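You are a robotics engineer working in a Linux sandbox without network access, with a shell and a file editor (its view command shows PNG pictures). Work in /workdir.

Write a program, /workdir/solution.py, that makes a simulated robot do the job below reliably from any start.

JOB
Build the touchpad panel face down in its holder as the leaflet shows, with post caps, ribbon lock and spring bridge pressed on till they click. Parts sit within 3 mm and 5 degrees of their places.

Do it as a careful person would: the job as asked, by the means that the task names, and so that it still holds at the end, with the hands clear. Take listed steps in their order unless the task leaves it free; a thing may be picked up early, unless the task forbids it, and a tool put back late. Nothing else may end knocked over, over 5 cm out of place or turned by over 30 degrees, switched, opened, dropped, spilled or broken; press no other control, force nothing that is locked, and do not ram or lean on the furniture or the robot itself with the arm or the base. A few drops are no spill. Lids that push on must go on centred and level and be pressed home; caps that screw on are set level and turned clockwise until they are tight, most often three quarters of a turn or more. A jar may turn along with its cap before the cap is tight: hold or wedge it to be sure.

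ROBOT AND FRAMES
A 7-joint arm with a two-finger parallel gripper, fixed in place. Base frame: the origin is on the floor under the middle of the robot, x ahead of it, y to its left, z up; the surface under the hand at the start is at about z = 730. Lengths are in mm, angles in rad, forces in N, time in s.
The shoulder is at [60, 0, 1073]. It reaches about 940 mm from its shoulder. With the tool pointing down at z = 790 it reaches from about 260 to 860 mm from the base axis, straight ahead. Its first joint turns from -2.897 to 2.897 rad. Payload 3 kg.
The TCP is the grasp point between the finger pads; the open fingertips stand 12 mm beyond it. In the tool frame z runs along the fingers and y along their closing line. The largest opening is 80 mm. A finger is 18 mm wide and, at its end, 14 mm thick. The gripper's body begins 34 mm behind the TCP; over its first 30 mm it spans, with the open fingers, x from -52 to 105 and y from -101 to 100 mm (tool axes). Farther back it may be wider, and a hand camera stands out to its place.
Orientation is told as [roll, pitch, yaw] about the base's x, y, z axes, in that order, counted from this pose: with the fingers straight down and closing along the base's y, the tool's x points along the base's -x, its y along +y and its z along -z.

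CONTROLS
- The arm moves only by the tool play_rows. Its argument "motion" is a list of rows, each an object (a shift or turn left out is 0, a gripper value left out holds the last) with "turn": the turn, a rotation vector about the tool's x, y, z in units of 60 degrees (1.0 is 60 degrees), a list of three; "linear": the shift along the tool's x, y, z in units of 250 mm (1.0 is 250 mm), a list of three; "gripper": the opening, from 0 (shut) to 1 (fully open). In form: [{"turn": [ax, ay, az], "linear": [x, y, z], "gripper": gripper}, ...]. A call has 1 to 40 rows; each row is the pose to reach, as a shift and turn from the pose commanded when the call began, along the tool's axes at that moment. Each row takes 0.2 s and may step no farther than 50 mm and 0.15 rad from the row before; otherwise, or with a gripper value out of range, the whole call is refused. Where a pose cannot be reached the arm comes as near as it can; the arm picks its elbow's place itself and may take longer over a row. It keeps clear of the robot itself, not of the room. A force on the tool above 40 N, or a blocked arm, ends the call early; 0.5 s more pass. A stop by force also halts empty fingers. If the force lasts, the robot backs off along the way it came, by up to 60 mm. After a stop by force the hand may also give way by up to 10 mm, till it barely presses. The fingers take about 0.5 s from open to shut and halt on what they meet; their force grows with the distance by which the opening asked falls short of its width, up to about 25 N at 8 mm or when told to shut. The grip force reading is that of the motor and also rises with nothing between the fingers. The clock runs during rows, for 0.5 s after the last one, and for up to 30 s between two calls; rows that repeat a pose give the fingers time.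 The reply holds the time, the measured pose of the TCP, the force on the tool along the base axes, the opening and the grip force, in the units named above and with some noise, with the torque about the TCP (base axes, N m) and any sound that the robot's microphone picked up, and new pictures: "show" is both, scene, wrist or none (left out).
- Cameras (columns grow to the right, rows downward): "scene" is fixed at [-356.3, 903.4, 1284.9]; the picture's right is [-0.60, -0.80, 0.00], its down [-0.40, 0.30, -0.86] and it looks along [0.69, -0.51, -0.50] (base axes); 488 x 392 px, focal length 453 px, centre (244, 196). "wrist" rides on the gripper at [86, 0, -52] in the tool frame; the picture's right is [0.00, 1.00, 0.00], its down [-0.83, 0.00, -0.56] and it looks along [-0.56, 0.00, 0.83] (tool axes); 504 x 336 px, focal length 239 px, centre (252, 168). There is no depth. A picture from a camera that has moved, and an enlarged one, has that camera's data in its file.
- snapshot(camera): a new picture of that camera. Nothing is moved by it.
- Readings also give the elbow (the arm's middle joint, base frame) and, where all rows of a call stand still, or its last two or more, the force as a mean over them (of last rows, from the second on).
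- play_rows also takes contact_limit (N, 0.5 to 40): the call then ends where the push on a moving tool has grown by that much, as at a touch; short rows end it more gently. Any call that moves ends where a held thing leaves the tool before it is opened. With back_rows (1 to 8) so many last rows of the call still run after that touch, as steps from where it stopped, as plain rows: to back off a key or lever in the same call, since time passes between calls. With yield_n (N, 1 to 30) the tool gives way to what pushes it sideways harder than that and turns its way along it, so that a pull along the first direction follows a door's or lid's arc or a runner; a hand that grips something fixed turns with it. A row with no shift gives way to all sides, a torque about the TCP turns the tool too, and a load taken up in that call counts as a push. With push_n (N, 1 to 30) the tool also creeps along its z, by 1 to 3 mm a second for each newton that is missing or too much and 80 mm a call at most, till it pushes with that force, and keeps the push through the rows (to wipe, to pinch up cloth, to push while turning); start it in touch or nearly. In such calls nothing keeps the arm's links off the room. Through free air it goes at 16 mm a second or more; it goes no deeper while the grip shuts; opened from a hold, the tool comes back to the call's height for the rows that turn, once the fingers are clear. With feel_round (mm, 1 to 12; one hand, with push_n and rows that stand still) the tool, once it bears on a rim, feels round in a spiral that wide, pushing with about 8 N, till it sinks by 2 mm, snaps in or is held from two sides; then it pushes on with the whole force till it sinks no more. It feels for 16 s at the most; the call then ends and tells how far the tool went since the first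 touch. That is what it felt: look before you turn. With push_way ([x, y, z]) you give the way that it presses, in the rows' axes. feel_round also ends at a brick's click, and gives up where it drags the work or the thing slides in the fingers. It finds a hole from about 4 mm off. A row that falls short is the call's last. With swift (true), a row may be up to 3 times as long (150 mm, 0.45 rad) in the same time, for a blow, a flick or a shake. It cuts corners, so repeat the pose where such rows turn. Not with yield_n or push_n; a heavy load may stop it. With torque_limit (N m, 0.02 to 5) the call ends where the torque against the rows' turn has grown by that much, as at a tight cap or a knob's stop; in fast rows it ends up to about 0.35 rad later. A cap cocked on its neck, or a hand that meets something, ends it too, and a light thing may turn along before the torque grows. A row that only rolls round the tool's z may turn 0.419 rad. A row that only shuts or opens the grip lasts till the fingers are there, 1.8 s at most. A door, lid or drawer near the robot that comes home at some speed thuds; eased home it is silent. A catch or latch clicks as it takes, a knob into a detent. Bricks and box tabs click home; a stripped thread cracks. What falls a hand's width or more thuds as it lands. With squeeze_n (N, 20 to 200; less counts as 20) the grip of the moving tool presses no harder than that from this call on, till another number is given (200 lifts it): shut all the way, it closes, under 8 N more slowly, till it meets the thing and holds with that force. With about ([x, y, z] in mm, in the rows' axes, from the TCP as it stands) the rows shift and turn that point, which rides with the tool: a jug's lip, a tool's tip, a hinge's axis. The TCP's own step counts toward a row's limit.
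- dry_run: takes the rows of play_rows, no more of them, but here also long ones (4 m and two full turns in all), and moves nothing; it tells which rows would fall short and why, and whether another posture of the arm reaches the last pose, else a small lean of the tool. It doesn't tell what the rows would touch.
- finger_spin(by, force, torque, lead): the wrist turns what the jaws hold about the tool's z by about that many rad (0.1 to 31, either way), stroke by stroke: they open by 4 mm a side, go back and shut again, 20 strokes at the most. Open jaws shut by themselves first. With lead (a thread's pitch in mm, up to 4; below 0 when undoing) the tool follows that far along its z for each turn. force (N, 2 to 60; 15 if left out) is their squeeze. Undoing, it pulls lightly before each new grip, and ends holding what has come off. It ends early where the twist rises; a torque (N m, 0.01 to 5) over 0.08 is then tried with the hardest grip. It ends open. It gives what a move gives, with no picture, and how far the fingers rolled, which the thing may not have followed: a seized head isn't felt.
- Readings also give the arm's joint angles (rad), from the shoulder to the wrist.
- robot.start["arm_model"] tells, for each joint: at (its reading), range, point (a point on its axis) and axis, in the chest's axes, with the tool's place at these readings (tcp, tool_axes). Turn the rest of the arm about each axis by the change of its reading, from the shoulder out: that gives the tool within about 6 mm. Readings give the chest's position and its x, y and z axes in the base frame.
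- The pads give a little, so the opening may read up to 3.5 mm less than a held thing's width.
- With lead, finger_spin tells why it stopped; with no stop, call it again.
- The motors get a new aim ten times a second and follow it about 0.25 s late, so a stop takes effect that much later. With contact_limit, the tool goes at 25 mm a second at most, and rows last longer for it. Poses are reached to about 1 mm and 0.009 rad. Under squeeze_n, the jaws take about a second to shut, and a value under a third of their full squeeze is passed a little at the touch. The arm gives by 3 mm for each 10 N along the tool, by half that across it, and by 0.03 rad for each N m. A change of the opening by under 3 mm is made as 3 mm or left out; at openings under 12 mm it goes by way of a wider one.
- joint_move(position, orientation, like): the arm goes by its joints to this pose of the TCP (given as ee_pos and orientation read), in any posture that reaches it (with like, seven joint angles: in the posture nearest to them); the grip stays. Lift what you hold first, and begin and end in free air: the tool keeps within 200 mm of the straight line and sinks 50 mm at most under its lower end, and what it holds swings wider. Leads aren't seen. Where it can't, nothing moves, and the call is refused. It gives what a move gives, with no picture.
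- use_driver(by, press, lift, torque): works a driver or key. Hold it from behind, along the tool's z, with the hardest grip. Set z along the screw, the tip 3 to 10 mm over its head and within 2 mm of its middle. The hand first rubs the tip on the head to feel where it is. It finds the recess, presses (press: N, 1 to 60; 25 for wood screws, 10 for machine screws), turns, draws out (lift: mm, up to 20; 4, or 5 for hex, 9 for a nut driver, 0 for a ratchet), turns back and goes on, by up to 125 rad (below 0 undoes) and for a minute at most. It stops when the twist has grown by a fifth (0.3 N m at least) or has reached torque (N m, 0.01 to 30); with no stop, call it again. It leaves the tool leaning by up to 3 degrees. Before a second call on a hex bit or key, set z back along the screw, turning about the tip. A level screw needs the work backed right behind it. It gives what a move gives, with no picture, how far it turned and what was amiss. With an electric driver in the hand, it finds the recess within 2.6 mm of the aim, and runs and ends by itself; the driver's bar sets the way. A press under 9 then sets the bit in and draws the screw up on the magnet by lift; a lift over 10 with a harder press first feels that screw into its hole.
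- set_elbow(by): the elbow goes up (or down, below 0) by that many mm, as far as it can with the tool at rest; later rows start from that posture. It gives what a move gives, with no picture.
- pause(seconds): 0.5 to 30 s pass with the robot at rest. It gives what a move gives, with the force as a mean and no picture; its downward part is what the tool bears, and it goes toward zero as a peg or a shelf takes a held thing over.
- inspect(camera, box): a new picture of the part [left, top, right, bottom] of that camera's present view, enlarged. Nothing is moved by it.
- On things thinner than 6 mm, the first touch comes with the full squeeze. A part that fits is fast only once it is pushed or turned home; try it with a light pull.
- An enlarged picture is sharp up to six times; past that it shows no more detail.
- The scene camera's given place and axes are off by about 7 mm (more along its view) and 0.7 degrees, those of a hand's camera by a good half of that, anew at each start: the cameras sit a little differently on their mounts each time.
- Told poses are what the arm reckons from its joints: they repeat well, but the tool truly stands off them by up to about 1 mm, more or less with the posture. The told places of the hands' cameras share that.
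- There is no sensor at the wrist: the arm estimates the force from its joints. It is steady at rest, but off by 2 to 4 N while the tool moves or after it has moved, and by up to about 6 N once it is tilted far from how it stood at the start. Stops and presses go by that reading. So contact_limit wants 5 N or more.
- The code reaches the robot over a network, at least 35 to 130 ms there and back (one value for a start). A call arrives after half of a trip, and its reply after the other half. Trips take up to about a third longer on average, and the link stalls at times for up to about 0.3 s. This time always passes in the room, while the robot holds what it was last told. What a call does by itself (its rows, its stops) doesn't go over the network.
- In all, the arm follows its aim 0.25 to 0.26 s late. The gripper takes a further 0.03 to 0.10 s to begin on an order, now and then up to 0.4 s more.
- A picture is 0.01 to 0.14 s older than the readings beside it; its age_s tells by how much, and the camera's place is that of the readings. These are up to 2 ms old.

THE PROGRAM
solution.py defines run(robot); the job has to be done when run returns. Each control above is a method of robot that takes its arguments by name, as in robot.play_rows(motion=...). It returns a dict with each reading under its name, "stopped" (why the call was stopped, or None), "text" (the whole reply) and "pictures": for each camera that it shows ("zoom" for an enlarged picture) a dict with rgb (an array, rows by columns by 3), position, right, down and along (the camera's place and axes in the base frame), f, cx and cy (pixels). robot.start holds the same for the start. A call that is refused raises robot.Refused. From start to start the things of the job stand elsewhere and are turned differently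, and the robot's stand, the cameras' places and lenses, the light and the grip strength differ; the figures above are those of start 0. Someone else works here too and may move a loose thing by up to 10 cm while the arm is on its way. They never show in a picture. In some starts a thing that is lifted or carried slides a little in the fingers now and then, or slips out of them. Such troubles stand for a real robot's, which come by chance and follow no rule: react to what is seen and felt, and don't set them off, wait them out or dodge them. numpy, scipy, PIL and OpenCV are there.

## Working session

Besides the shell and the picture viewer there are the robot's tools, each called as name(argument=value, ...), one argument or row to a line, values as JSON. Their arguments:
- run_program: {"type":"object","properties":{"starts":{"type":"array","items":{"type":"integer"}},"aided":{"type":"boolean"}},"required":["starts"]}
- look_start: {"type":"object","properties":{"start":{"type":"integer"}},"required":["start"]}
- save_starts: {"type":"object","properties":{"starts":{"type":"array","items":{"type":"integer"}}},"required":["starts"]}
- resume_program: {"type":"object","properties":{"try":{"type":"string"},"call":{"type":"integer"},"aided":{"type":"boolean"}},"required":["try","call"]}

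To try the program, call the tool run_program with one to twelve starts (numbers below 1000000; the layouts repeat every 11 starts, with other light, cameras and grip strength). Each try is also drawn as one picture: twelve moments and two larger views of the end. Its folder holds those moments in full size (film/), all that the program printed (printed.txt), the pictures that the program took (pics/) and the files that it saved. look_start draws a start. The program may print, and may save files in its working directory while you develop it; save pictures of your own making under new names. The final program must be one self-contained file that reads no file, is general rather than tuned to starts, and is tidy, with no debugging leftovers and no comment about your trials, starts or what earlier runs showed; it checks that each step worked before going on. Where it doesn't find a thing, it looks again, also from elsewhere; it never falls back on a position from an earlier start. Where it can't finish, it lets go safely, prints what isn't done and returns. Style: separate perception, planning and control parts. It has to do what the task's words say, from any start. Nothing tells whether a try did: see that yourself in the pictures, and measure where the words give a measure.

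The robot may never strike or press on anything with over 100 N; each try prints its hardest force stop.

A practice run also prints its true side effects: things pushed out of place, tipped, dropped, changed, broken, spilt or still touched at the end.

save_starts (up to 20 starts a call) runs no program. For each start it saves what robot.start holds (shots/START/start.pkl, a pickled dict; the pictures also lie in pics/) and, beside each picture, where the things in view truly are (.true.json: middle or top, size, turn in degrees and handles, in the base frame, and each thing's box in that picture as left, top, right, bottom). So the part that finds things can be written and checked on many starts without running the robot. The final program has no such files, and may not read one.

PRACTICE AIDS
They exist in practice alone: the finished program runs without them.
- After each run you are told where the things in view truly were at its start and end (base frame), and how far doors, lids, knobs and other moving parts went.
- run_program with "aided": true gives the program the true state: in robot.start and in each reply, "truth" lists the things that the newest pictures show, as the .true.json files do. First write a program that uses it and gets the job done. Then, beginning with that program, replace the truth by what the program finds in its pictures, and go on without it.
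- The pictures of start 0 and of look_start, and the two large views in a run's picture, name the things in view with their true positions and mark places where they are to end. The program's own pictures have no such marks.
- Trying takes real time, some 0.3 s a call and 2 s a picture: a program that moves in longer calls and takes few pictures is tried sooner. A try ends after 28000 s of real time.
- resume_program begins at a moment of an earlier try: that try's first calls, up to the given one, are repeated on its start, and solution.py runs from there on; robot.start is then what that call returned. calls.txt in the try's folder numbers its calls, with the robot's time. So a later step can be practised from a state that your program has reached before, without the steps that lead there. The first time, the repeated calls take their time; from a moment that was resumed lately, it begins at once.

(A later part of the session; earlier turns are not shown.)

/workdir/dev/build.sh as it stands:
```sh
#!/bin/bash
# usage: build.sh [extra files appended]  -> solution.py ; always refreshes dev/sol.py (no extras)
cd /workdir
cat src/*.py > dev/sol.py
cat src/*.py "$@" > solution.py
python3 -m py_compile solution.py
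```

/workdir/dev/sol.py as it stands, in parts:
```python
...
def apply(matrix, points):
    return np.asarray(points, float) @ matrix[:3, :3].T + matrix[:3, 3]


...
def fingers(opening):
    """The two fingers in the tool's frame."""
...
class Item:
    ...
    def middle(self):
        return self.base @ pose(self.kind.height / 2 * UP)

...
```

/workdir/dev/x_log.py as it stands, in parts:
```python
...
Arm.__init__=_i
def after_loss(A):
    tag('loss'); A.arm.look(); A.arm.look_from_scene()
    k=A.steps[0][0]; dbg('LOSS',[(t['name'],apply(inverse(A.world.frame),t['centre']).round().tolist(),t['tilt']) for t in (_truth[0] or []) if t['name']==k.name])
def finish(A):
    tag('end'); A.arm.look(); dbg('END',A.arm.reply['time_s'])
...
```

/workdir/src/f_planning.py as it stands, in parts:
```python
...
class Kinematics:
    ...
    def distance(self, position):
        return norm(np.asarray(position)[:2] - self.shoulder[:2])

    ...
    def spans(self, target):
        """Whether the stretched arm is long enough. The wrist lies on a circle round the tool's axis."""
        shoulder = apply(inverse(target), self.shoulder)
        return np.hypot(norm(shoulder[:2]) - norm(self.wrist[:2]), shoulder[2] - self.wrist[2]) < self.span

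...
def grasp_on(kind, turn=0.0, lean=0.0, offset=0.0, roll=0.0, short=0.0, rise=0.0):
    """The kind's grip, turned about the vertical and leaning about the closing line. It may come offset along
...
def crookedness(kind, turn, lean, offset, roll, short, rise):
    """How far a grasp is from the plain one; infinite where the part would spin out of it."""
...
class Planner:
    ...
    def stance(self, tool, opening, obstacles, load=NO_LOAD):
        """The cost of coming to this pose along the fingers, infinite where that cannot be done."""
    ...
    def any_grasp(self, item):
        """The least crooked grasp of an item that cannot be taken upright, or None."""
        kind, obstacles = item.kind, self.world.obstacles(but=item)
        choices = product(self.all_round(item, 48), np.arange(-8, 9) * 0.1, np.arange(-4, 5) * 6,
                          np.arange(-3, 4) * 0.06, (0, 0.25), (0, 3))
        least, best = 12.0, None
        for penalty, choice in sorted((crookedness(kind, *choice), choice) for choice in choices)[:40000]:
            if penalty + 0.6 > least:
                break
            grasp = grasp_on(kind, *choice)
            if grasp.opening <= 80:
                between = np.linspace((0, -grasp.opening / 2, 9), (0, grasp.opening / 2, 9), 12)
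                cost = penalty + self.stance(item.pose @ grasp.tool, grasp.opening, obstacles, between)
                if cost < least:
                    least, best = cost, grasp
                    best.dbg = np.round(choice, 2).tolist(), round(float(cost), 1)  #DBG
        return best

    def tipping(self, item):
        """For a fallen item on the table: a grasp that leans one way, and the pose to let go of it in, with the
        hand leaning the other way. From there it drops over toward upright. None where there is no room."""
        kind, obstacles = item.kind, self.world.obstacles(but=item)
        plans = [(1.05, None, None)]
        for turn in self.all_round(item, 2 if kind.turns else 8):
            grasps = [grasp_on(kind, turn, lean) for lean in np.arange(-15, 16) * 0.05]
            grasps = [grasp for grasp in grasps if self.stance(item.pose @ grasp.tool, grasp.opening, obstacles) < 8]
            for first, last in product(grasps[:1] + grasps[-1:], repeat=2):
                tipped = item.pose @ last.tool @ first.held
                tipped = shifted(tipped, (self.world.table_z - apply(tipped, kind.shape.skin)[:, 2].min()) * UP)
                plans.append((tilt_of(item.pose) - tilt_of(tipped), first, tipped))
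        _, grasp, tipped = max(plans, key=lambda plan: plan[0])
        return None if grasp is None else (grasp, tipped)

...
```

```bash
cd /workdir && grep -h -E "fetch|FAIL|END|DROPPED" runs/016_start23/log.txt | head -40; cd dev; cat k10.py | head -30; cat x_drop.py
```

```text
fetch touchpad  [218.  92.   0.]
fetch display lens  [-355.  -37.    0.]
fetch backing plate  [-392.  122.    0.]
fetch grey spacer  [ -1. 155.   0.]
fetch grey spacer  [-248.  -42.    0.]
fetch grey spacer  [  97. -144.    0.]
fetch grey spacer  [ 123. -218.    0.]
fetch circuit board  [-186. -155.    0.]
fetch post cap  [  46. -111.    0.]
fetch post cap  [ -16. -165.    0.]
fetch post cap  [ 400. -197.    0.]
fetch post cap ([-1.44, -0.5, 0.0, 0.25], 5.3) [ 8. 82.  0.]
fetch post cap  [-180.   80.    0.]
fetch ribbon lock  [ 381. -100.    0.]
fetch door button  [373. 111.   0.]
fetch grey spacer  [470. -58.   0.]
fetch button spring  [469. -58.   0.]
fetch spring bridge  [226. -58.   0.]
END 493.1
from u import *
CAL=ld('cal016.pkl')
def world_of(s,run='016'):
    m,F=CAL[s]; r=f'{run}_start{s}'; P=pics(r,'survey',m); P=[p for k,p in enumerate(P) if p.i-P[0].i==k]
    o=pic(r,P[0].i-6,m); w=World(F,table_tone(o,F)); w.chart(o)
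    for p in P: w.chart(p)
    w.leaflet=fit_leaflet(P,w.leaflet)
    T={}
    for p in P:
        for t in p.d['truth']: T[(t['name'],tuple(t['centre']))]=t
    return w,P,list(T.values())
if __name__=='__main__':
  wanted=Counter(SPACER if k is SPRING else k for k,_ in STEPS)
  tr={};fa={}
  for s in range(23,34):
    w,P,T=world_of(s); P=P[:5]; views=[(p,relative_tones(p,w.table)) for p in P]; loose=[]
    for kind in sorted(wanted,key=lambda k:-k.size.prod()):
        bl=w.fixtures()+[i.solid for i in loose]; found=[]
        for p,t in views: found+=find_parts(p,t,kind,level_pose(*p.on_level(p.centre,w.table_z),yaw_of(p.tool)),400,bl+[p.hand],wanted[kind]+1)
        TT=[t for t in T if t['name']==kind.name or (kind is SPACER and t['name']==SPRING.name)]
        for t in TT:
            c=[i for i in found if norm(i.pose[:2,3]-t['centre'][:2])<12]
            b=max(c,key=lambda i:i.merit) if c else None
            tr.setdefault(t['name'],[]).append((round(b.merit,2) if b else 0,s,len(c),b.dbg.tolist() if b else apply(inverse(w.bench),t['centre']).round()))
            if b: loose.append(b)
        for i in found:
            if all(norm(i.pose[:2,3]-t['centre'][:2])>max(kind.size)/2+10 for t in TT): fa.setdefault(kind.name,[]).append((round(i.merit,2),s,apply(inverse(w.bench),i.pose[:3,3])[:2].round().tolist(),getattr(i,'dbg',np.zeros(1)).tolist()))
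  for k in tr:
    print(k,len(tr[k]),np.median([t[0] for t in tr[k]]))
    for t in sorted(tr[k],key=lambda t:t[0])[:2]: print('   T',*t)

# ---- dev experiment: let parts go in mid-carry and record how they land
def _assemble(A):
    A.get_bearings(); A.survey(); arm,w=A.arm,A.world
    rng=np.random.default_rng(int(abs(arm.mount[0,3])*1e5)%100000); first=rng.choice([0,3,3,8,8,8]); dbg('FIRST',first)
    known={}
    for f in sorted(_os.listdir('d')):
        for t in _pk.load(open('d/'+f,'rb'))['truth'] or []: known[tuple(t['centre'])]=t['name']
    for n,(kind,seat) in enumerate(STEPS):
        if first==3 and kind is BOARD: continue
        if first==0 and kind in(SPACER,CAP): continue
        for attempt in range(2):
          try:
            if n<first: A.install(kind,seat); [known.__setitem__(tuple(t['centre']),t['name']) for t in _truth[0]]; break
            goal=A.fetch(kind,w.frame@pose(seat))
            level=w.frame[2,3]+12+max([34]+[i.pose[2,3]+i.kind.height-w.frame[2,3] for i in w.built])
            arm.shift((level-w.table_z)*UP,step=15); A.check_hold()
            end=shifted(goal,(level-goal[2,3])*UP)@inverse(A.holding.pose); u=rng.uniform(.3,1); d=unit(end[:3,3]-arm.pose[:3,3])
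            at=shifted(end,(1-u)*(arm.pose[:3,3]-end[:3,3])); v=rng.uniform(10,45)*min(1,(1.1-u)*4)
            A.travel(shifted(at,-3*v*d)); o=arm.opening; A.holding=None
            rows=[]
            for k in range(1,6):
                c=inverse(arm.pose)@shifted(arm.pose,k*v*d); rows.append(dict(linear=(c[:3,3]/250).tolist(),gripper=0 if k<3 else min(1,(o+8)/80)))
            arm.take(arm.robot.play_rows(motion=rows)); arm.shift(30*UP,opening=80)
            tag('fallen far '+kind.name); A.look_from(A.lookout(A.planner.raised(at,0,100)[:3,3]))
            T=[t for t in _truth[0] if t['name']==kind.name and all(norm(np.array(t['centre'])-k)>4 for k,nm in known.items() if nm==kind.name)]
            T=sorted(T,key=lambda t:norm(np.array(t['centre'])-at[:3,3])); back=inverse(w.frame)
            if not T: dbg('FELL',kind.name,'from',apply(back,at[:3,3]).round(),'v',round(v*5),'UNSEEN'); break
            t=T[0]; known[tuple(t['centre'])]=kind.name
            dbg('FELL',kind.name,'from',apply(back,at[:3,3]).round(),'v',round(v*5),'to',apply(back,t['centre']).round(),'tilt',t['tilt'],'yaw',t['yaw'],t['foot_top_z'])
            tag('fallen near '+kind.name); c=np.array(t['centre'],float)
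            if kind.size.max()<120:
              for turn in(0,1.3):
                A.travel(tool_pose((*c[:2],max(c[2]+65,w.frame[2,3]+75)),A.kinematics.bearing(c)+turn)); arm.settle(); arm.look(c,70)
            break
          except Failure as e:
            dbg('FAIL',e)
            if isinstance(e,(Lost,NoWay)): break
Assembler.assemble=_assemble
```

```bash
cd /workdir/dev && timeout 560 python3 h10.py 28 29 30 31 32 33
```

```text
6 116.2s lens 15/2 0; 
   fetch ribbon lock [333. 236.] r817 ([4.71, 0.4, 12.0, 0.18, 0.0, 0.0], 5.6) t68 q7 -2.1 clr 9 -> [340. 160.] lock 3/4 -0; 
   fetch spring bridge [476. -36.] r671 ([2.75, 0.2, 0.0, 0.0, 0.0, 0.0], 3.6) t39 q7 0.5 clr 10 -> [400. -40.]
7 15.5s lens 15/2 0; 
   fetch backing plate [-333.   90.] r844 ([4.71, 0.3, 0.0, 0.0, 0.0, 0.0], 2.1) t3 q7 -0.0 clr 15 -> [-300.   20.] 
   fetch grey spacer [-33. 162.] r828 ([-1.66, 0.2, 0.0, 0.0, 0.0, 0.0], 1.0) t2 q7 0.1 clr 15 -> [-40. 100.] 
   fetch post cap [187. 174.] r847 ([7.53, 0.3, 0.0, 0.0, 0.0, 0.0], 1.2) t2 q7 -0.0 clr 15 -> [160. 100.] brid 5/8 -0;
8 8.0s lens 15/2 0; butt 15/2 0;
9 8.8s touc 15/14 -3; lens 15/2 0;
10 21.1s lens 15/2 0; 
   fetch button spring [374. 224.] r870 ([1.67, -0.7, -18.0, 0.0, 0.0, 0.0], 5.4) t13 q7 1.7 clr 4 -> [340. 120.]
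0 12.0s lens 15/2 0; 
   fetch backing plate [-363.  169.] r840 ([0.0, 0.3, 0.0, 0.12, 0.0, 0.0], 2.6) t3 q7 -1.2 clr 15 -> [-340.  100.]
```

```bash
cd /workdir && python3 - <<'E'
import re
p='src/f_planning.py'; s=open(p).read()
old=s[s.index('        least, best = 12.0, None\n'):s.index('    def tipping(')]
new='''        near = [thing for thing in obstacles if distance(item.middle[None, :3, 3], *thing, 120) < 120]
        least, best = 12.0, None
        for penalty, choice in sorted((crookedness(kind, *choice), choice) for choice in choices)[:40000]:
            if penalty + (0.6 if best is None else 1.5) > least:
                break
            grasp = grasp_on(kind, *choice)
            tool, tips = item.pose @ grasp.tool, fingers(round(grasp.opening)).skin
            if (grasp.opening <= 80 and self.kinematics.spans(tool)
                    and all(distance(apply(tool, tips), *thing, 1) > 0.5 for thing in near)):
                between = np.linspace((0, -grasp.opening / 2, 9), (0, grasp.opening / 2, 9), 12)
                cost = penalty + self.stance(tool, grasp.opening, obstacles, between)
                if cost < least:
                    least, best = cost, grasp
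                    best.dbg = np.round(choice, 2).tolist(), round(float(cost), 1)  #DBG
        return best

'''
s=s.replace(old,new); open(p,'w').write(s)
E
cd dev && timeout 560 python3 h10.py 23 28 32
```

```text
1 32.3s touc 11/14 -3; lens 15/2 0; 
   fetch post cap [ 8. 84.] r649 ([-3.2, -0.1, 0.0, 0.0, 0.25, 0.0], 3.6) t24 q7 -0.1 clr 3 -> [ -0. 100.]
6 55.3s lens 15/2 0; 
   fetch ribbon lock [333. 236.] r817 ([4.71, 0.4, 12.0, 0.18, 0.0, 0.0], 5.6) t36 q7 -2.1 clr 9 -> [340. 160.] lock 3/4 -0; 
   fetch spring bridge [476. -36.] r671 ([3.14, 0.5, 24.0, 0.0, 0.0, 0.0], 3.7) t10 q7 -0.0 clr 5 -> [400. -40.]
10 16.4s lens 15/2 0; 
   fetch button spring [374. 224.] r870 ([1.67, -0.7, -18.0, 0.0, 0.0, 0.0], 5.4) t10 q7 1.7 clr 4 -> [340. 120.]
```

```bash
cd /workdir && sed -i 's/if penalty + (0.6 if best is None else 1.5) > least:/if penalty + 0.6 > least:/' src/f_planning.py && cd dev && timeout 560 python3 h10.py 23 28; grep -h -E "fetch.*\(|FAIL|END|DROPPED|CRASH" ../runs/016_start2[3-9]/log.txt ../runs/016_start3*/log.txt | cut -c1-150 | head -70
```

```text
1 35.9s touc 11/14 -3; lens 15/2 0; 
   fetch post cap [ 8. 84.] r649 ([-3.2, -0.1, 0.0, 0.0, 0.25, 0.0], 3.6) t29 q7 -0.1 clr 3 -> [ -0. 100.]
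6 61.2s lens 15/2 0; 
   fetch ribbon lock [333. 236.] r817 ([4.71, 0.4, 12.0, 0.18, 0.0, 0.0], 5.6) t29 q7 -2.1 clr 9 -> [340. 160.] lock 3/4 -0; 
   fetch spring bridge [476. -36.] r671 ([2.75, 0.2, 0.0, 0.0, 0.0, 0.0], 3.6) t25 q7 0.5 clr 10 -> [400. -40.]
fetch post cap ([-1.44, -0.5, 0.0, 0.25], 5.3) [ 8. 82.  0.]
END 493.1
fetch backing plate ([0.0, 0.3, 0.0, 0.0], 1.5) [-378.   88.    0.]
END 529.7
fetch backing plate ([3.14, 0.2, 0.0, 0.0], 1.1) [-366.  139.    0.]
END 579.3
fetch touchpad ([4.71, 0.4, 6.0, 0.0], 2.9) [259. 115.   0.]
fetch backing plate ([0.0, -0.4, 0.0, 0.0], 2.3) [-392.  103.    0.]
fetch post cap ([-0.93, 0.3, -6.0, 0.25], 3.7) [186. 156.   0.]
END 538.3
fetch backing plate ([6.15, -0.5, 0.0, 0.0], 3.8) [-361.   98.    0.]
fetch post cap ([-1.68, -0.1, 0.0, 0.0], 2.1) [-65.  89.   0.]
fetch ribbon lock ([1.7, 0.0, 0.0, 0.0], 2.4) [ 56. 104.   0.]
END 547.1
fetch ribbon lock ([4.19, 0.4, 0.0, 0.25], 6.0) [332. 232.   0.]
fetch ribbon lock ([4.06, 0.3, 0.0, 0.25], 5.9) [335. 233.   0.]
DROPPED button spring the held thing left the tool; the commanded pose is now the measured one [631.1 235.7 816.2]
fetch spring bridge ([2.75, 0.2, 0.0, 0.0], 3.8) [477. -38.   0.]
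END 530.8
fetch backing plate ([4.71, 0.3, 0.0, 0.0], 2.1) [-334.   90.    0.]
DROPPED backing plate stopped in row 5: the held thing left the tool; the commanded pose is now the measured one [314.2 789.4 792.8]
fetch backing plate ([4.71, 0.2, 0.0, 0.0], 1.9) [-327.   78.    0.]
fetch grey spacer ([-2.03, 0.2, 0.0, 0.0], 1.0) [-35. 160.   0.]
DROPPED post cap the held thing left the tool; the commanded pose is now the measured one [529.6 425.8 813.4]
fetch post cap ([-1.26, 0.3, 0.0, 0.0], 1.2) [187. 172.   0.]
END 758.2
END 466.9
END 471.5
fetch grey spacer ([2.58, -0.7, -6.0, 0.0], 3.2) [373. 215.   0.]
fetch button spring ([2.58, -0.7, -18.0, 0.0], 4.9) [375. 224.   0.]
END 496.1
fetch backing plate ([4.71, 0.3, -6.0, 0.0], 2.8) [-363.  169.    0.]
END 481.2
```

```bash
cd /workdir && python3 - <<'E'
p='dev/x_log.py'; s=open(p).read()
a=s.index('def after_loss'); b=s.index('def finish')
s=s[:a]+s[b:]; open(p,'w').write(s)
E
dev/build.sh dev/x_log.py && python3 -m pyflakes solution.py 2>/dev/null | head
```

```text
(no output)
```

run_program(
  starts=[47,48,49,50,51,52,53,54,55,56,57],
  aided=true,
)

```text
start 47: the program ran to its end; ended at 497 s after 396 calls; force stops 0; side effects: none; picture: runs/018_start47/film.png
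truly, at the start (base frame, mm): display lens middle [35.0, 533.0, 737.0], turned 175.0 degrees; touchpad middle [618.0, 279.0, 745.0], turned -52.0 degrees; backing plate middle [259.0, 791.0, 736.0], turned 61.0 degrees; circuit board middle [179.0, 594.0, 742.0], turned 130.0 degrees; grey spacer middle [325.0, 297.0, 738.0], turned -162.0 degrees; grey spacer middle [357.0, 732.0, 738.0], turned 72.0 degrees; grey spacer middle [309.0, 391.0, 738.0], turned -51.0 degrees; grey spacer middle [347.0, 327.0, 738.0], turned 116.0 degrees; door button middle [695.0, 104.0, 742.0], turned -131.0 degrees; post cap middle [521.0, 484.0, 736.0], turned 104.0 degrees; post cap middle [455.0, 573.0, 736.0], turned -37.0 degrees; post cap middle [449.0, 243.0, 736.0], turned -129.0 degrees; ribbon lock middle [262.0, 316.0, 737.0], turned 126.0 degrees; spring bridge middle [555.0, 222.0, 743.0], turned 46.0 degrees; panel frame middle [420.0, 434.0, 753.0], turned -45.0 degrees
truly, at the end (base frame, mm): backing plate middle [249.0, 745.0, 736.0], turned 130.0 degrees; circuit board middle [395.0, 460.0, 771.0], turned -45.0 degrees; grey spacer middle [486.0, 430.0, 751.0], turned -161.0 degrees; grey spacer middle [425.0, 369.0, 751.0], turned 114.0 degrees; door button middle [490.0, 364.0, 748.0], turned -45.0 degrees; button spring middle [490.0, 364.0, 759.0], turned 121.0 degrees; post cap middle [365.0, 550.0, 770.0], turned 105.0 degrees; post cap middle [486.0, 430.0, 770.0], turned 168.0 degrees; post cap middle [305.0, 489.0, 770.0], turned -7.0 degrees; post cap middle [425.0, 369.0, 770.0], turned -113.0 degrees; ribbon lock middle [439.0, 416.0, 768.0], turned 135.0 degrees; spring bridge middle [491.0, 364.0, 765.0], turned 135.0 degrees; panel frame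 middle [421.0, 434.0, 753.0], turned -45.0 degrees; leaflet middle [633.0, 619.0, 863.0], turned -48.0 degrees
Trouble: no backing plate could be picked up.
The touchpad panel is built.

start 48: the program ran to its end; ended at 599 s after 429 calls; force stops 0; side effects: none; picture: runs/018_start48/film.png
truly, at the start (base frame, mm): display lens middle [82.0, 639.0, 737.0], turned -140.0 degrees; touchpad middle [790.0, 368.0, 745.0], turned 46.0 degrees; backing plate middle [322.0, 819.0, 736.0], turned 70.0 degrees; circuit board middle [257.0, 525.0, 742.0], turned -121.0 degrees; grey spacer middle [664.0, 499.0, 738.0], turned -90.0 degrees; grey spacer middle [411.0, 695.0, 738.0], turned 91.0 degrees; grey spacer middle [402.0, 436.0, 738.0], turned 145.0 degrees; grey spacer middle [422.0, 379.0, 738.0], turned 175.0 degrees; door button middle [549.0, 209.0, 742.0], turned -142.0 degrees; button spring middle [664.0, 350.0, 738.0], turned -117.0 degrees; post cap middle [675.0, 261.0, 736.0], turned -158.0 degrees; post cap middle [600.0, 245.0, 736.0], turned -114.0 degrees; post cap middle [515.0, 637.0, 736.0], turned -47.0 degrees; post cap middle [769.0, 450.0, 736.0], turned 112.0 degrees; ribbon lock middle [442.0, 255.0, 737.0], turned -150.0 degrees; spring bridge middle [769.0, 217.0, 743.0], turned 25.0 degrees
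truly, at the end (base frame, mm): display lens middle [458.0, 537.0, 743.0], turned 135.0 degrees; backing plate middle [501.0, 495.0, 750.0], turned -45.0 degrees; circuit board middle [501.0, 494.0, 773.0], turned -45.0 degrees; grey spacer middle [592.0, 465.0, 753.0], turned -89.0 degrees; grey spacer middle [531.0, 404.0, 753.0], turned 75.0 degrees; grey spacer middle [411.0, 524.0, 753.0], turned -122.0 degrees; grey spacer middle [471.0, 585.0, 753.0], turned 175.0 degrees; door button middle [596.0, 400.0, 748.0], turned -45.0 degrees; button spring middle [596.0, 401.0, 759.0], turned -41.0 degrees; post cap middle [531.0, 404.0, 770.0], turned -143.0 degrees; post cap middle [471.0, 585.0, 770.0], turned -99.0 degrees; post cap middle [410.0, 524.0, 770.0], turned -30.0 degrees; post cap middle [591.0, 465.0, 770.0], turned 122.0 degrees; ribbon lock middle [545.0, 451.0, 770.0], turned 136.0 degrees; spring bridge middle [597.0, 400.0, 765.0], turned 135.0 degrees; panel frame middle [526.0, 469.0, 753.0], turned -45.0 degrees
Trouble: the display lens could not be gripped.
The touchpad panel is built.

start 49: the program ran to its end; ended at 646 s after 479 calls; force stops 1, the hardest at 72 N; side effects: none; picture: runs/018_start49/film.png
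truly, at the start (base frame, mm): display lens middle [389.0, 677.0, 737.0], turned -50.0 degrees; touchpad middle [689.0, 320.0, 745.0], turned -25.0 degrees; backing plate middle [305.0, 829.0, 736.0], turned 90.0 degrees; circuit board middle [202.0, 552.0, 742.0], turned -27.0 degrees; grey spacer middle [360.0, 420.0, 738.0], turned 22.0 degrees; grey spacer middle [401.0, 372.0, 738.0], turned 110.0 degrees; grey spacer middle [623.0, 258.0, 738.0], turned -140.0 degrees; grey spacer middle [497.0, 306.0, 738.0], turned 125.0 degrees; door button middle [824.0, 219.0, 742.0], turned 114.0 degrees; post cap middle [437.0, 422.0, 736.0], turned 27.0 degrees; post cap middle [510.0, 616.0, 736.0], turned -39.0 degrees; post cap middle [326.0, 388.0, 736.0], turned -11.0 degrees; ribbon lock middle [605.0, 541.0, 737.0], turned -156.0 degrees; spring bridge middle [547.0, 223.0, 743.0], turned -124.0 degrees; blue plug middle [56.0, 782.0, 736.0], turned -45.0 degrees; blue plug middle [25.0, 813.0, 736.0], turned -45.0 degrees
truly, at the end (base frame, mm): display lens middle [423.0, 573.0, 743.0], turned -45.0 degrees; backing plate middle [466.0, 530.0, 750.0], turned -45.0 degrees; circuit board middle [466.0, 531.0, 773.0], turned -45.0 degrees; grey spacer middle [376.0, 560.0, 753.0], turned 98.0 degrees; grey spacer middle [437.0, 621.0, 753.0], turned -159.0 degrees; grey spacer middle [556.0, 500.0, 753.0], turned -125.0 degrees; grey spacer middle [496.0, 440.0, 753.0], turned 124.0 degrees; door button middle [562.0, 434.0, 748.0], turned 135.0 degrees; button spring middle [562.0, 434.0, 759.0], turned 123.0 degrees; post cap middle [556.0, 500.0, 770.0], turned -113.0 degrees; post cap middle [436.0, 621.0, 770.0], turned 24.0 degrees; post cap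 middle [375.0, 560.0, 770.0], turned -39.0 degrees; post cap middle [496.0, 440.0, 770.0], turned -26.0 degrees; ribbon lock middle [510.0, 487.0, 770.0], turned 135.0 degrees; spring bridge middle [561.0, 435.0, 765.0], turned -45.0 degrees; panel frame middle [491.0, 505.0, 753.0], turned -45.0 degrees
Trouble: the post cap does not sit in its place.
Trouble: the ribbon lock slipped out of the fingers.
The touchpad panel is built.

start 50: the program ran to its end; ended at 613 s after 395 calls; force stops 0; side effects: none; picture: runs/018_start50/film.png
truly, at the start (base frame, mm): display lens middle [333.0, 573.0, 737.0], turned -5.0 degrees; touchpad middle [641.0, 178.0, 745.0], turned -132.0 degrees; backing plate middle [238.0, 684.0, 736.0], turned 69.0 degrees; circuit board middle [80.0, 473.0, 742.0], turned 125.0 degrees; grey spacer middle [406.0, 532.0, 738.0], turned -61.0 degrees; grey spacer middle [182.0, 349.0, 738.0], turned -89.0 degrees; grey spacer middle [280.0, 228.0, 738.0], turned 75.0 degrees; grey spacer middle [324.0, 248.0, 738.0], turned 26.0 degrees; door button middle [528.0, 197.0, 742.0], turned 128.0 degrees; button spring middle [778.0, 58.0, 738.0], turned 172.0 degrees; post cap middle [502.0, -23.0, 736.0], turned 32.0 degrees; post cap middle [555.0, -12.0, 736.0], turned -20.0 degrees; post cap middle [320.0, 311.0, 736.0], turned -157.0 degrees; post cap middle [482.0, 36.0, 736.0], turned 27.0 degrees; ribbon lock middle [822.0, 294.0, 737.0], turned 123.0 degrees; spring bridge middle [731.0, 0.0, 743.0], turned 92.0 degrees
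truly, at the end (base frame, mm): backing plate middle [394.0, 390.0, 750.0], turned -45.0 degrees; circuit board middle [394.0, 390.0, 773.0], turned -45.0 degrees; grey spacer middle [303.0, 419.0, 753.0], turned 16.0 degrees; grey spacer middle [485.0, 360.0, 753.0], turned 73.0 degrees; grey spacer middle [425.0, 299.0, 753.0], turned 24.0 degrees; door button middle [490.0, 294.0, 748.0], turned 135.0 degrees; button spring middle [491.0, 293.0, 759.0], turned -114.0 degrees; post cap middle [424.0, 299.0, 770.0], turned 77.0 degrees; post cap middle [485.0, 360.0, 770.0], turned 24.0 degrees; post cap middle [304.0, 419.0, 770.0], turned -158.0 degrees; post cap middle [364.0, 480.0, 770.0], turned 72.0 degrees; ribbon lock middle [438.0, 346.0, 770.0], turned 135.0 degrees; spring bridge middle [490.0, 294.0, 765.0], turned 135.0 degrees; panel frame middle [420.0, 364.0, 753.0], turned -45.0 degrees; leaflet middle [664.0, 498.0, 863.0], turned -40.0 degrees
Trouble: the display lens could not be gripped.
The touchpad panel is built.

start 51: the program ran to its end; ended at 632 s after 431 calls; force stops 0; side effects: none; picture: runs/018_start51/film.png
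truly, at the start (base frame, mm): display lens middle [116.0, 657.0, 737.0], turned 57.0 degrees; touchpad middle [650.0, 213.0, 745.0], turned -144.0 degrees; backing plate middle [318.0, 804.0, 736.0], turned -17.0 degrees; circuit board middle [233.0, 570.0, 742.0], turned 53.0 degrees; grey spacer middle [117.0, 585.0, 738.0], turned -66.0 degrees; grey spacer middle [581.0, 643.0, 738.0], turned 50.0 degrees; grey spacer middle [436.0, 398.0, 738.0], turned -152.0 degrees; grey spacer middle [504.0, 649.0, 738.0], turned 9.0 degrees; door button middle [594.0, 309.0, 742.0], turned 124.0 degrees; button spring middle [286.0, 478.0, 738.0], turned 100.0 degrees; post cap middle [390.0, 370.0, 736.0], turned -137.0 degrees; post cap middle [639.0, 531.0, 736.0], turned 67.0 degrees; post cap middle [757.0, 208.0, 736.0], turned -155.0 degrees; post cap middle [746.0, 496.0, 736.0], turned -124.0 degrees; ribbon lock middle [378.0, 321.0, 737.0], turned 8.0 degrees; spring bridge middle [752.0, 91.0, 743.0], turned -158.0 degrees
truly, at the end (base frame, mm): display lens middle [424.0, 572.0, 743.0], turned -45.0 degrees; backing plate middle [466.0, 530.0, 750.0], turned -45.0 degrees; circuit board middle [466.0, 531.0, 773.0], turned -45.0 degrees; grey spacer middle [496.0, 440.0, 753.0], turned -113.0 degrees; grey spacer middle [436.0, 621.0, 753.0], turned -64.0 degrees; grey spacer middle [376.0, 561.0, 753.0], turned 84.0 degrees; door button middle [562.0, 434.0, 748.0], turned 135.0 degrees; button spring middle [562.0, 434.0, 759.0], turned 89.0 degrees; post cap middle [437.0, 621.0, 770.0], turned -137.0 degrees; post cap middle [376.0, 560.0, 770.0], turned 68.0 degrees; post cap middle [496.0, 440.0, 770.0], turned -125.0 degrees; post cap middle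 [557.0, 500.0, 770.0], turned -112.0 degrees; ribbon lock middle [510.0, 487.0, 770.0], turned -45.0 degrees; spring bridge middle [562.0, 435.0, 765.0], turned -45.0 degrees; panel frame middle [492.0, 505.0, 753.0], turned -45.0 degrees; leaflet middle [660.0, 791.0, 863.0], turned -47.0 degrees
Trouble: the touchpad slipped out of the fingers.
Trouble: the button spring does not sit in its place.
The touchpad panel is built.

start 52: the program ran to its end; ended at 478 s after 360 calls; force stops 0; side effects: none; picture: runs/018_start52/film.png
truly, at the start (base frame, mm): display lens middle [462.0, 498.0, 737.0], turned 158.0 degrees; touchpad middle [648.0, -140.0, 745.0], turned 161.0 degrees; backing plate middle [663.0, 397.0, 736.0], turned -170.0 degrees; circuit board middle [483.0, 345.0, 742.0], turned -86.0 degrees; grey spacer middle [455.0, -117.0, 738.0], turned -112.0 degrees; grey spacer middle [476.0, -177.0, 738.0], turned -133.0 degrees; grey spacer middle [439.0, 113.0, 738.0], turned 57.0 degrees; grey spacer middle [482.0, -6.0, 738.0], turned 120.0 degrees; door button middle [543.0, -130.0, 742.0], turned 170.0 degrees; button spring middle [777.0, 45.0, 738.0], turned -52.0 degrees; post cap middle [525.0, 15.0, 736.0], turned 66.0 degrees; post cap middle [483.0, -211.0, 736.0], turned 89.0 degrees; post cap middle [545.0, 101.0, 736.0], turned -120.0 degrees; post cap middle [776.0, 133.0, 736.0], turned -79.0 degrees; ribbon lock middle [508.0, 152.0, 737.0], turned 172.0 degrees; spring bridge middle [638.0, -268.0, 743.0], turned -71.0 degrees
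truly, at the end (base frame, mm): backing plate middle [654.0, 146.0, 750.0], turned -90.0 degrees; circuit board middle [654.0, 146.0, 773.0], turned -90.0 degrees; grey spacer middle [612.0, 61.0, 753.0], turned -98.0 degrees; grey spacer middle [698.0, 62.0, 753.0], turned -70.0 degrees; door button middle [654.0, 11.0, 748.0], turned -90.0 degrees; button spring middle [654.0, 10.0, 759.0], turned -68.0 degrees; post cap middle [611.0, 61.0, 770.0], turned 67.0 degrees; post cap middle [697.0, 61.0, 770.0], turned 118.0 degrees; post cap middle [610.0, 231.0, 770.0], turned -119.0 degrees; post cap middle [696.0, 231.0, 770.0], turned -94.0 degrees; ribbon lock middle [654.0, 84.0, 770.0], turned 90.0 degrees; spring bridge middle [654.0, 11.0, 765.0], turned -90.0 degrees; panel frame middle [654.0, 110.0, 753.0], turned -90.0 degrees; leaflet middle [913.0, 162.0, 863.0], turned -86.0 degrees
The touchpad panel is built.

start 53: the program ran to its end; ended at 486 s after 375 calls; force stops 0; side effects: none; picture: runs/018_start53/film.png
truly, at the start (base frame, mm): display lens middle [11.0, 614.0, 737.0], turned -17.0 degrees; touchpad middle [672.0, 293.0, 745.0], turned 163.0 degrees; backing plate middle [257.0, 766.0, 736.0], turned 51.0 degrees; circuit board middle [164.0, 562.0, 742.0], turned 141.0 degrees; grey spacer middle [114.0, 481.0, 738.0], turned 175.0 degrees; grey spacer middle [417.0, 229.0, 738.0], turned -21.0 degrees; grey spacer middle [133.0, 429.0, 738.0], turned 105.0 degrees; grey spacer middle [571.0, 209.0, 738.0], turned -120.0 degrees; door button middle [559.0, 473.0, 742.0], turned 97.0 degrees; button spring middle [344.0, 217.0, 738.0], turned 120.0 degrees; post cap middle [511.0, 262.0, 736.0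], turned -64.0 degrees; post cap middle [382.0, 310.0, 736.0], turned 127.0 degrees; post cap middle [236.0, 381.0, 736.0], turned -178.0 degrees; post cap middle [571.0, 127.0, 736.0], turned 58.0 degrees; ribbon lock middle [526.0, 92.0, 737.0], turned -1.0 degrees; spring bridge middle [718.0, 101.0, 743.0], turned -166.0 degrees
truly, at the end (base frame, mm): display lens middle [352.0, 501.0, 743.0], turned -45.0 degrees; backing plate middle [395.0, 459.0, 750.0], turned -45.0 degrees; circuit board middle [395.0, 459.0, 773.0], turned -45.0 degrees; grey spacer middle [365.0, 549.0, 753.0], turned -141.0 degrees; grey spacer middle [304.0, 488.0, 753.0], turned -5.0 degrees; grey spacer middle [425.0, 368.0, 753.0], turned 77.0 degrees; grey spacer middle [486.0, 429.0, 753.0], turned -89.0 degrees; door button middle [490.0, 363.0, 748.0], turned 135.0 degrees; button spring middle [491.0, 362.0, 759.0], turned 154.0 degrees; post cap middle [424.0, 368.0, 770.0], turned 16.0 degrees; post cap middle [304.0, 488.0, 770.0], turned 122.0 degrees; post cap middle [365.0, 549.0, 770.0], turned 160.0 degrees; post cap middle [485.0, 429.0, 770.0], turned 88.0 degrees; ribbon lock middle [439.0, 415.0, 770.0], turned -45.0 degrees; spring bridge middle [490.0, 363.0, 765.0], turned -45.0 degrees; panel frame middle [420.0, 433.0, 753.0], turned -45.0 degrees
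Trouble: the grey spacer could not be gripped.
The touchpad panel is built.

start 54: the program ran to its end; ended at 523 s after 379 calls; force stops 0; side effects: none; picture: runs/018_start54/film.png
truly, at the start (base frame, mm): display lens middle [-13.0, 567.0, 737.0], turned -116.0 degrees; touchpad middle [568.0, 212.0, 745.0], turned -128.0 degrees; backing plate middle [327.0, 717.0, 736.0], turned 5.0 degrees; circuit board middle [195.0, 532.0, 742.0], turned 123.0 degrees; grey spacer middle [268.0, 374.0, 738.0], turned -92.0 degrees; grey spacer middle [351.0, 269.0, 738.0], turned 103.0 degrees; door button middle [744.0, 140.0, 742.0], turned -130.0 degrees; button spring middle [879.0, 292.0, 738.0], turned 62.0 degrees; post cap middle [443.0, 566.0, 736.0], turned -97.0 degrees; post cap middle [386.0, 250.0, 736.0], turned -96.0 degrees; post cap middle [579.0, 73.0, 736.0], turned 7.0 degrees; post cap middle [604.0, 422.0, 736.0], turned -101.0 degrees; ribbon lock middle [672.0, 264.0, 737.0], turned -109.0 degrees; spring bridge middle [644.0, 38.0, 743.0], turned -81.0 degrees; panel frame middle [455.0, 399.0, 753.0], turned -45.0 degrees
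truly, at the end (base frame, mm): backing plate middle [430.0, 423.0, 750.0], turned -45.0 degrees; circuit board middle [431.0, 424.0, 773.0], turned -45.0 degrees; grey spacer middle [521.0, 394.0, 753.0], turned 149.0 degrees; grey spacer middle [460.0, 333.0, 753.0], turned -67.0 degrees; door button middle [525.0, 328.0, 748.0], turned -45.0 degrees; button spring middle [526.0, 329.0, 759.0], turned -5.0 degrees; post cap middle [340.0, 453.0, 770.0], turned -82.0 degrees; post cap middle [400.0, 514.0, 770.0], turned -81.0 degrees; post cap middle [521.0, 394.0, 770.0], turned 80.0 degrees; post cap middle [460.0, 333.0, 770.0], turned -101.0 degrees; ribbon lock middle [474.0, 380.0, 770.0], turned -45.0 degrees; spring bridge middle [526.0, 328.0, 765.0], turned -45.0 degrees; panel frame middle [456.0, 398.0, 753.0], turned -45.0 degrees; leaflet middle [700.0, 515.0, 863.0], turned -44.0 degrees
Trouble: the door button could not be gripped.
The touchpad panel is built.

start 55: the program ran to its end; ended at 576 s after 400 calls; force stops 1, the hardest at 42 N; side effects: none; picture: runs/018_start55/film.png
truly, at the start (base frame, mm): display lens middle [241.0, 592.0, 737.0], turned 75.0 degrees; touchpad middle [641.0, 350.0, 745.0], turned -137.0 degrees; backing plate middle [283.0, 810.0, 736.0], turned -48.0 degrees; circuit board middle [96.0, 582.0, 742.0], turned 134.0 degrees; grey spacer middle [234.0, 349.0, 738.0], turned 11.0 degrees; grey spacer middle [174.0, 639.0, 738.0], turned 27.0 degrees; grey spacer middle [533.0, 219.0, 738.0], turned -106.0 degrees; grey spacer middle [178.0, 465.0, 738.0], turned -37.0 degrees; door button middle [730.0, 271.0, 742.0], turned -16.0 degrees; button spring middle [379.0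, 309.0, 738.0], turned 77.0 degrees; post cap middle [625.0, 245.0, 736.0], turned -14.0 degrees; post cap middle [276.0, 414.0, 736.0], turned -27.0 degrees; post cap middle [331.0, 239.0, 736.0], turned 96.0 degrees; ribbon lock middle [275.0, 327.0, 737.0], turned -74.0 degrees; spring bridge middle [652.0, 155.0, 743.0], turned -136.0 degrees; panel frame middle [420.0, 434.0, 753.0], turned -45.0 degrees
truly, at the end (base frame, mm): display lens middle [352.0, 502.0, 743.0], turned 135.0 degrees; backing plate middle [395.0, 460.0, 750.0], turned -45.0 degrees; circuit board middle [395.0, 460.0, 773.0], turned -45.0 degrees; grey spacer middle [304.0, 489.0, 753.0], turned -50.0 degrees; grey spacer middle [425.0, 370.0, 753.0], turned -4.0 degrees; grey spacer middle [485.0, 431.0, 753.0], turned -91.0 degrees; grey spacer middle [365.0, 550.0, 753.0], turned 23.0 degrees; door button middle [490.0, 366.0, 748.0], turned -45.0 degrees; button spring middle [490.0, 366.0, 759.0], turned 78.0 degrees; post cap middle [424.0, 370.0, 770.0], turned 2.0 degrees; post cap middle [485.0, 431.0, 770.0], turned 2.0 degrees; post cap middle [303.0, 489.0, 770.0], turned -41.0 degrees; post cap middle [364.0, 550.0, 770.0], turned 97.0 degrees; ribbon lock middle [439.0, 416.0, 770.0], turned -44.0 degrees; spring bridge middle [490.0, 365.0, 765.0], turned -45.0 degrees; panel frame middle [420.0, 435.0, 753.0], turned -45.0 degrees
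Trouble: the circuit board slipped out of the fingers.
Trouble: the door button could not be gripped.
The touchpad panel is built.

start 56: the program ran to its end; ended at 780 s after 497 calls; force stops 0; side effects: none; picture: runs/018_start56/film.png
truly, at the start (base frame, mm): display lens middle [214.0, 591.0, 737.0], turned 73.0 degrees; touchpad middle [709.0, 273.0, 745.0], turned 166.0 degrees; backing plate middle [301.0, 727.0, 736.0], turned 83.0 degrees; circuit board middle [249.0, 387.0, 742.0], turned -60.0 degrees; grey spacer middle [424.0, 122.0, 738.0], turned 34.0 degrees; grey spacer middle [286.0, 510.0, 738.0], turned -55.0 degrees; grey spacer middle [600.0, 474.0, 738.0], turned 86.0 degrees; grey spacer middle [457.0, 194.0, 738.0], turned -81.0 degrees; door button middle [832.0, 178.0, 742.0], turned 145.0 degrees; post cap middle [363.0, 259.0, 736.0], turned 156.0 degrees; post cap middle [444.0, 252.0, 736.0], turned 24.0 degrees; post cap middle [556.0, 418.0, 736.0], turned 138.0 degrees; ribbon lock middle [689.0, 22.0, 737.0], turned -45.0 degrees; spring bridge middle [608.0, 163.0, 743.0], turned 93.0 degrees; blue plug middle [56.0, 640.0, 736.0], turned -45.0 degrees; blue plug middle [25.0, 672.0, 736.0], turned -45.0 degrees
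truly, at the end (base frame, mm): display lens middle [423.0, 431.0, 743.0], turned -45.0 degrees; backing plate middle [466.0, 387.0, 750.0], turned -45.0 degrees; circuit board middle [466.0, 388.0, 773.0], turned -45.0 degrees; grey spacer middle [556.0, 359.0, 753.0], turned 66.0 degrees; grey spacer middle [436.0, 478.0, 753.0], turned 23.0 degrees; grey spacer middle [375.0, 417.0, 753.0], turned 165.0 degrees; grey spacer middle [495.0, 298.0, 753.0], turned -67.0 degrees; door button middle [561.0, 293.0, 748.0], turned 135.0 degrees; button spring middle [561.0, 293.0, 759.0], turned -25.0 degrees; post cap middle [436.0, 478.0, 770.0], turned 155.0 degrees; post cap middle [495.0, 297.0, 770.0], turned -111.0 degrees; post cap middle [375.0, 418.0, 770.0], turned 39.0 degrees; post cap middle [556.0, 358.0, 769.0], turned 112.0 degrees; ribbon lock middle [510.0, 344.0, 770.0], turned -44.0 degrees; spring bridge middle [561.0, 292.0, 765.0], turned 134.0 degrees; panel frame middle [491.0, 362.0, 753.0], turned -45.0 degrees
Trouble: the touchpad does not go into its place.
Trouble: the grey spacer does not sit in its place.
Trouble: the grey spacer does not sit in its place.
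Trouble: the post cap could not be gripped.
The touchpad panel is built.

start 57: the program ran to its end; ended at 512 s after 385 calls; force stops 1, the hardest at 40 N; side effects: none; picture: runs/018_start57/film.png
truly, at the start (base frame, mm): display lens middle [550.0, 606.0, 737.0], turned -160.0 degrees; touchpad middle [739.0, -158.0, 745.0], turned 172.0 degrees; backing plate middle [691.0, 537.0, 736.0], turned -175.0 degrees; circuit board middle [476.0, 422.0, 742.0], turned 108.0 degrees; grey spacer middle [460.0, 551.0, 738.0], turned -138.0 degrees; grey spacer middle [469.0, 43.0, 738.0], turned 122.0 degrees; grey spacer middle [460.0, -85.0, 738.0], turned -66.0 degrees; grey spacer middle [629.0, 410.0, 738.0], turned 153.0 degrees; door button middle [666.0, -33.0, 742.0], turned -68.0 degrees; button spring middle [409.0, -216.0, 738.0], turned -32.0 degrees; post cap middle [537.0, -87.0, 736.0], turned 42.0 degrees; post cap middle [571.0, -117.0, 736.0], turned -95.0 degrees; post cap middle [484.0, -16.0, 736.0], turned -154.0 degrees; ribbon lock middle [611.0, -103.0, 737.0], turned -179.0 degrees; spring bridge middle [387.0, -85.0, 743.0], turned 8.0 degrees; panel frame middle [604.0, 160.0, 753.0], turned -90.0 degrees
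truly, at the end (base frame, mm): display lens middle [604.0, 256.0, 743.0], turned 90.0 degrees; backing plate middle [604.0, 196.0, 750.0], turned -90.0 degrees; circuit board middle [604.0, 196.0, 773.0], turned -90.0 degrees; grey spacer middle [562.0, 110.0, 753.0], turned 150.0 degrees; grey spacer middle [561.0, 281.0, 753.0], turned -148.0 degrees; grey spacer middle [648.0, 111.0, 753.0], turned -51.0 degrees; grey spacer middle [647.0, 281.0, 753.0], turned -147.0 degrees; door button middle [604.0, 61.0, 748.0], turned -90.0 degrees; button spring middle [604.0, 61.0, 759.0], turned -2.0 degrees; post cap middle [646.0, 281.0, 770.0], turned 58.0 degrees; post cap middle [561.0, 111.0, 770.0], turned -70.0 degrees; post cap middle [647.0, 111.0, 770.0], turned -34.0 degrees; post cap middle [560.0, 281.0, 770.0], turned -153.0 degrees; ribbon lock middle [604.0, 134.0, 770.0], turned -91.0 degrees; spring bridge middle [604.0, 61.0, 765.0], turned 90.0 degrees; panel frame middle [604.0, 160.0, 753.0], turned -90.0 degrees
Trouble: the door button could not be gripped.
The touchpad panel is built.
```

```bash
cd /workdir && awk '/STEP backing/,/STEP grey/' runs/018_start47/log.txt | cut -c1-200 | head -90
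```

```text
STEP backing plate (-36, 0, 7) 100.8
fetch backing plate ([3.14, 0.2, 0.0, 0.0, 0.0, 0.0], 1.1) [-365.  140.    0.]
swing 106.3 None 
  pic 21 backing plate table
again backing plate 130 [((0.6), (0.77), ([0.99, 0.81, 0.94, 0.83, 1.  , 1.27]))]
examined backing plate [0.4 -0.4 0.0|0.000 0.000 -0.001] True T(-0.3 0.2 0.3 yaw -1 tilt 0)
take 112.1 [-0.1 0.3 0.2|0.001 0.001 0.006] 27.7 26.7 None
swing 117.2 None 
set down [-0.4 -0.7 -0.0|-0.002 0.000 -0.000] [-340.  100.   -6.] 0.0
fetch backing plate  [-340.  100.    0.]
swing 124.2 None 
  pic 22 backing plate table
again backing plate 130 [((18.1), (0.28), ([0.55, 0.79, 0.71, 1.  , 0.81, 1.2 ]))]
swing 127.5 None 
  pic 23 backing plate table
again backing plate 150 [((0.4), (0.83), ([1.  , 0.87, 0.89, 1.  , 1.  , 0.71]))]
examined backing plate [0.4 -0.1 0.0|0.000 0.000 0.004] False T(0.4 -0.0 0.3 yaw -0 tilt 0)
fetch backing plate  [-340.  100.    0.]
swing 130.6 None 
  pic 24 backing plate table
again backing plate 130 [((18.0), (0.28), ([0.49, 0.79, 0.7 , 1.  , 0.89, 1.2 ]))]
swing 133.8 None 
  pic 25 backing plate table
again backing plate 150 [((0.2), (0.83), ([1.  , 0.87, 0.88, 1.  , 1.  , 0.71]))]
examined backing plate [-0.1 -0.2 0.0|0.000 0.000 0.000] False T(0.1 -0.1 0.3 yaw -0 tilt 0)
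fetch backing plate  [-340.  100.    0.]
swing 137.1 None 
  pic 26 backing plate table
again backing plate 130 [((17.8), (0.3), ([0.57, 0.79, 0.71, 1.  , 0.83, 1.2 ]))]
swing 140.3 None 
  pic 27 backing plate table
again backing plate 150 [((0.7), (0.82), ([1.  , 0.87, 0.88, 1.  , 1.  , 0.71]))]
examined backing plate [-0.5 0.3 0.0|0.000 0.000 0.002] False T(0.1 0.6 0.3 yaw -1 tilt 0)
fetch backing plate  [-340.  100.    0.]
swing 143.6 None 
  pic 28 backing plate table
again backing plate 130 [((18.3), (0.28), ([0.51, 0.79, 0.71, 1.  , 0.89, 1.2 ]))]
swing 146.9 None 
  pic 29 backing plate table
again backing plate 150 [((0.5), (0.82), ([1.  , 0.87, 0.88, 1.  , 1.  , 0.71]))]
examined backing plate [0.5 -0.3 0.0|0.000 0.000 -0.001] False T(0.2 0.0 0.3 yaw -1 tilt 0)
fetch backing plate  [-340.  100.    0.]
swing 150.1 None 
  pic 30 backing plate table
again backing plate 130 [((17.8), (0.31), ([0.58, 0.79, 0.71, 1.  , 0.84, 1.2 ]))]
examined backing plate [17.8 -0.4 0.0|-0.000 -0.000 -3.141] False T(11.4 -13.7 0.3 yaw 179 tilt 0)
fetch backing plate  [-358.  102.    0.]
swing 152.2 None 
  pic 31 backing plate table
again backing plate 130 [((6.2), (0.31), ([0.43, 0.81, 0.9 , 1.  , 0.9 , 1.24]))]
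examined backing plate [-6.3 0.3 0.0|0.000 0.000 3.141] False T(15.3 -18.7 0.3 yaw -1 tilt 0)
fetch backing plate  [-364.  103.    0.]
swing 154.2 None 
  pic 32 backing plate table
again backing plate 130 [((5.1), (0.23), ([0.48, 0.83, 0.94, 0.83, 0.6 , 1.28]))]
swing 157.5 None 
  pic 33 backing plate table
again backing plate 150 [((24.6), (0.84), ([1.  , 0.87, 0.9 , 1.  , 1.  , 0.73]))]
examined backing plate [-24.6 0.4 0.0|0.000 0.000 0.001] False T(-0.4 0.2 0.3 yaw -1 tilt 0)
FAIL no backing plate could be picked up
  pic 34 backing plate placed
placed [-0.5 1.5 0.4|0.002 0.000 -0.003] 0.79 34 T(-145.2 285.5 -12.7 yaw 175 tilt 0)
  pic 35 backing plate placed
placed [-0.5 1.5 0.4|0.002 0.000 -0.005] 0.68 34 T(-145.2 285.5 -12.7 yaw 175 tilt 0)
STEP grey spacer (-121, -43, 9) 161.1
```

```bash
cd /workdir && grep -n -E "FAIL|STEP|DROPPED|stopped|force" runs/018_start49/log.txt | cut -c1-200; grep -n -i "force" runs/018_start49/calls.txt | head; cat runs/018_start49/printed.txt
```

```text
33:STEP touchpad (-20, 0, 0.7) 47.4
47:lower 71.8 [0.0 0.4 0.6|0.002 0.000 0.004] F [0.4, 0.1, 2.2] 6.5 stopped in row 5: the force on the tool changed by as much as was asked; the commanded pose now lies on the row's line, as far along
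50:STEP display lens (-96, 0, 0) 75.9
66:lower 90.8 [0.4 -0.9 -0.2|0.000 0.001 -0.004] F [0.0, -1.2, 1.0] 25.1 stopped in row 5: the force on the tool changed by as much as was asked; the commanded pose now lies on the row's line, as far 
69:STEP backing plate (-36, 0, 7) 94.9
94:STEP grey spacer (-121, -43, 9) 143.2
109:lower 165.0 [-0.5 -0.6 -0.1|0.001 0.002 -0.000] F [0.1, 0.0, 1.0] 11.2 stopped in row 14: the force on the tool changed by as much as was asked; the commanded pose now lies on the row's line, as f
112:STEP grey spacer (-121, 43, 9) 169.1
130:STEP grey spacer (49, -43, 9) 194.8
148:STEP grey spacer (49, 43, 9) 217.9
163:lower 237.3 [-0.2 -0.6 0.0|-0.003 0.001 -0.004] F [1.2, -0.4, 0.3] 11.2 stopped in row 14: the force on the tool changed by as much as was asked; the commanded pose now lies on the row's line, as 
166:STEP circuit board (-36, 0, 25) 241.2
180:lower 261.1 [0.7 0.5 0.2|0.002 0.001 0.001] F [-0.4, -1.1, 0.4] 31.6 stopped in row 8: the force on the tool changed by as much as was asked; the commanded pose now lies on the row's line, as far 
183:STEP post cap (-121, -43, 27.6) 264.9
197:lower 282.2 [0.0 0.2 1.1|-0.002 0.002 0.000] F [-0.1, -1.0, 1.0] 13.0 stopped in row 5: the force on the tool changed by as much as was asked; the commanded pose now lies on the row's line, as far
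201:STEP post cap (-121, 43, 27.6) 289.8
215:lower 305.7 [0.3 -0.3 5.0|0.002 -0.001 -0.000] F [0.7, 0.6, -0.6] 12.7 stopped in row 4: the force on the tool changed by as much as was asked; the commanded pose now lies on the row's line, as fa
216:feel 313.3 [1.2 -1.4 -0.7|0.007 -0.012 -0.005] F [0.3, 0.4, 0.4] 12.7 stopped in row 4: it sank and bears again, or is held from two sides; the commanded pose is now the measured one the tool went
220:STEP post cap (49, -43, 27.6) 322.1
234:lower 341.4 [0.5 0.3 0.5|0.000 0.004 -0.000] F [0.2, 0.7, -0.3] 12.4 stopped in row 7: the force on the tool changed by as much as was asked; the commanded pose now lies on the row's line, as far 
238:STEP post cap (49, 43, 27.6) 350.0
244:take 358.6 [-0.4 -0.4 -0.4|0.000 0.000 -0.006] 12.7 36.2 stopped in row 1: the force on the tool passed its limit at 72 N (the readings are from after the stop); the commanded pose is now the meas
263:FAIL the post cap does not sit in its place
306:lower 442.7 [-0.5 -0.3 5.1|-0.004 0.001 0.001] F [0.0, 0.7, 0.5] 12.7 stopped in row 4: the force on the tool changed by as much as was asked; the commanded pose now lies on the row's line, as far
307:feel 449.5 [-0.5 -2.7 1.2|0.012 -0.002 0.003] F [0.8, 1.5, 0.1] 12.7 stopped in row 4: it sank and bears again, or is held from two sides; the commanded pose is now the measured one the tool went 
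311:STEP ribbon lock (26, 0, 27) 458.1
318:DROPPED ribbon lock stopped in row 5: the held thing left the tool; the commanded pose is now the measured one [ 54.9   106.219  58.73 ]
319:FAIL the ribbon lock slipped out of the fingers
349:lower 538.0 [-0.7 0.7 0.0|0.003 0.005 0.001] F [-0.3, 0.8, -0.1] 19.2 stopped in row 5: the force on the tool changed by as much as was asked; the commanded pose now lies on the row's line, as far
353:STEP door button (99, 0, 0) 545.5
379:lower 582.8 [-0.1 -1.1 1.2|-0.006 0.004 0.003] F [-1.4, -2.4, 3.2] 27.0 stopped in row 5: the force on the tool changed by as much as was asked; the commanded pose now lies on the row's line, as f
382:STEP button spring (99, 0, 15) 586.9
403:lower 608.3 [-0.6 0.3 7.5|0.001 0.003 -0.000] F [-0.2, 0.1, 1.0] 12.7 stopped in row 6: the force on the tool changed by as much as was asked; the commanded pose now lies on the row's line, as far
404:feel 614.5 [1.8 -1.7 -3.3|-0.003 -0.007 -0.000] F [1.5, -0.7, 1.1] 12.7 stopped in row 4: it sank and bears again, or is held from two sides; the commanded pose is now the measured one the tool we
407:STEP spring bridge (99, 0, 16) 619.6
421:lower 635.9 [0.3 -0.1 1.6|-0.000 0.000 -0.002] F [0.7, -0.5, 0.9] 21.4 stopped in row 6: the force on the tool changed by as much as was asked; the commanded pose now lies on the row's line, as fa
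Trouble: the post cap does not sit in its place.
Trouble: the ribbon lock slipped out of the fingers.
The touchpad panel is built.
```

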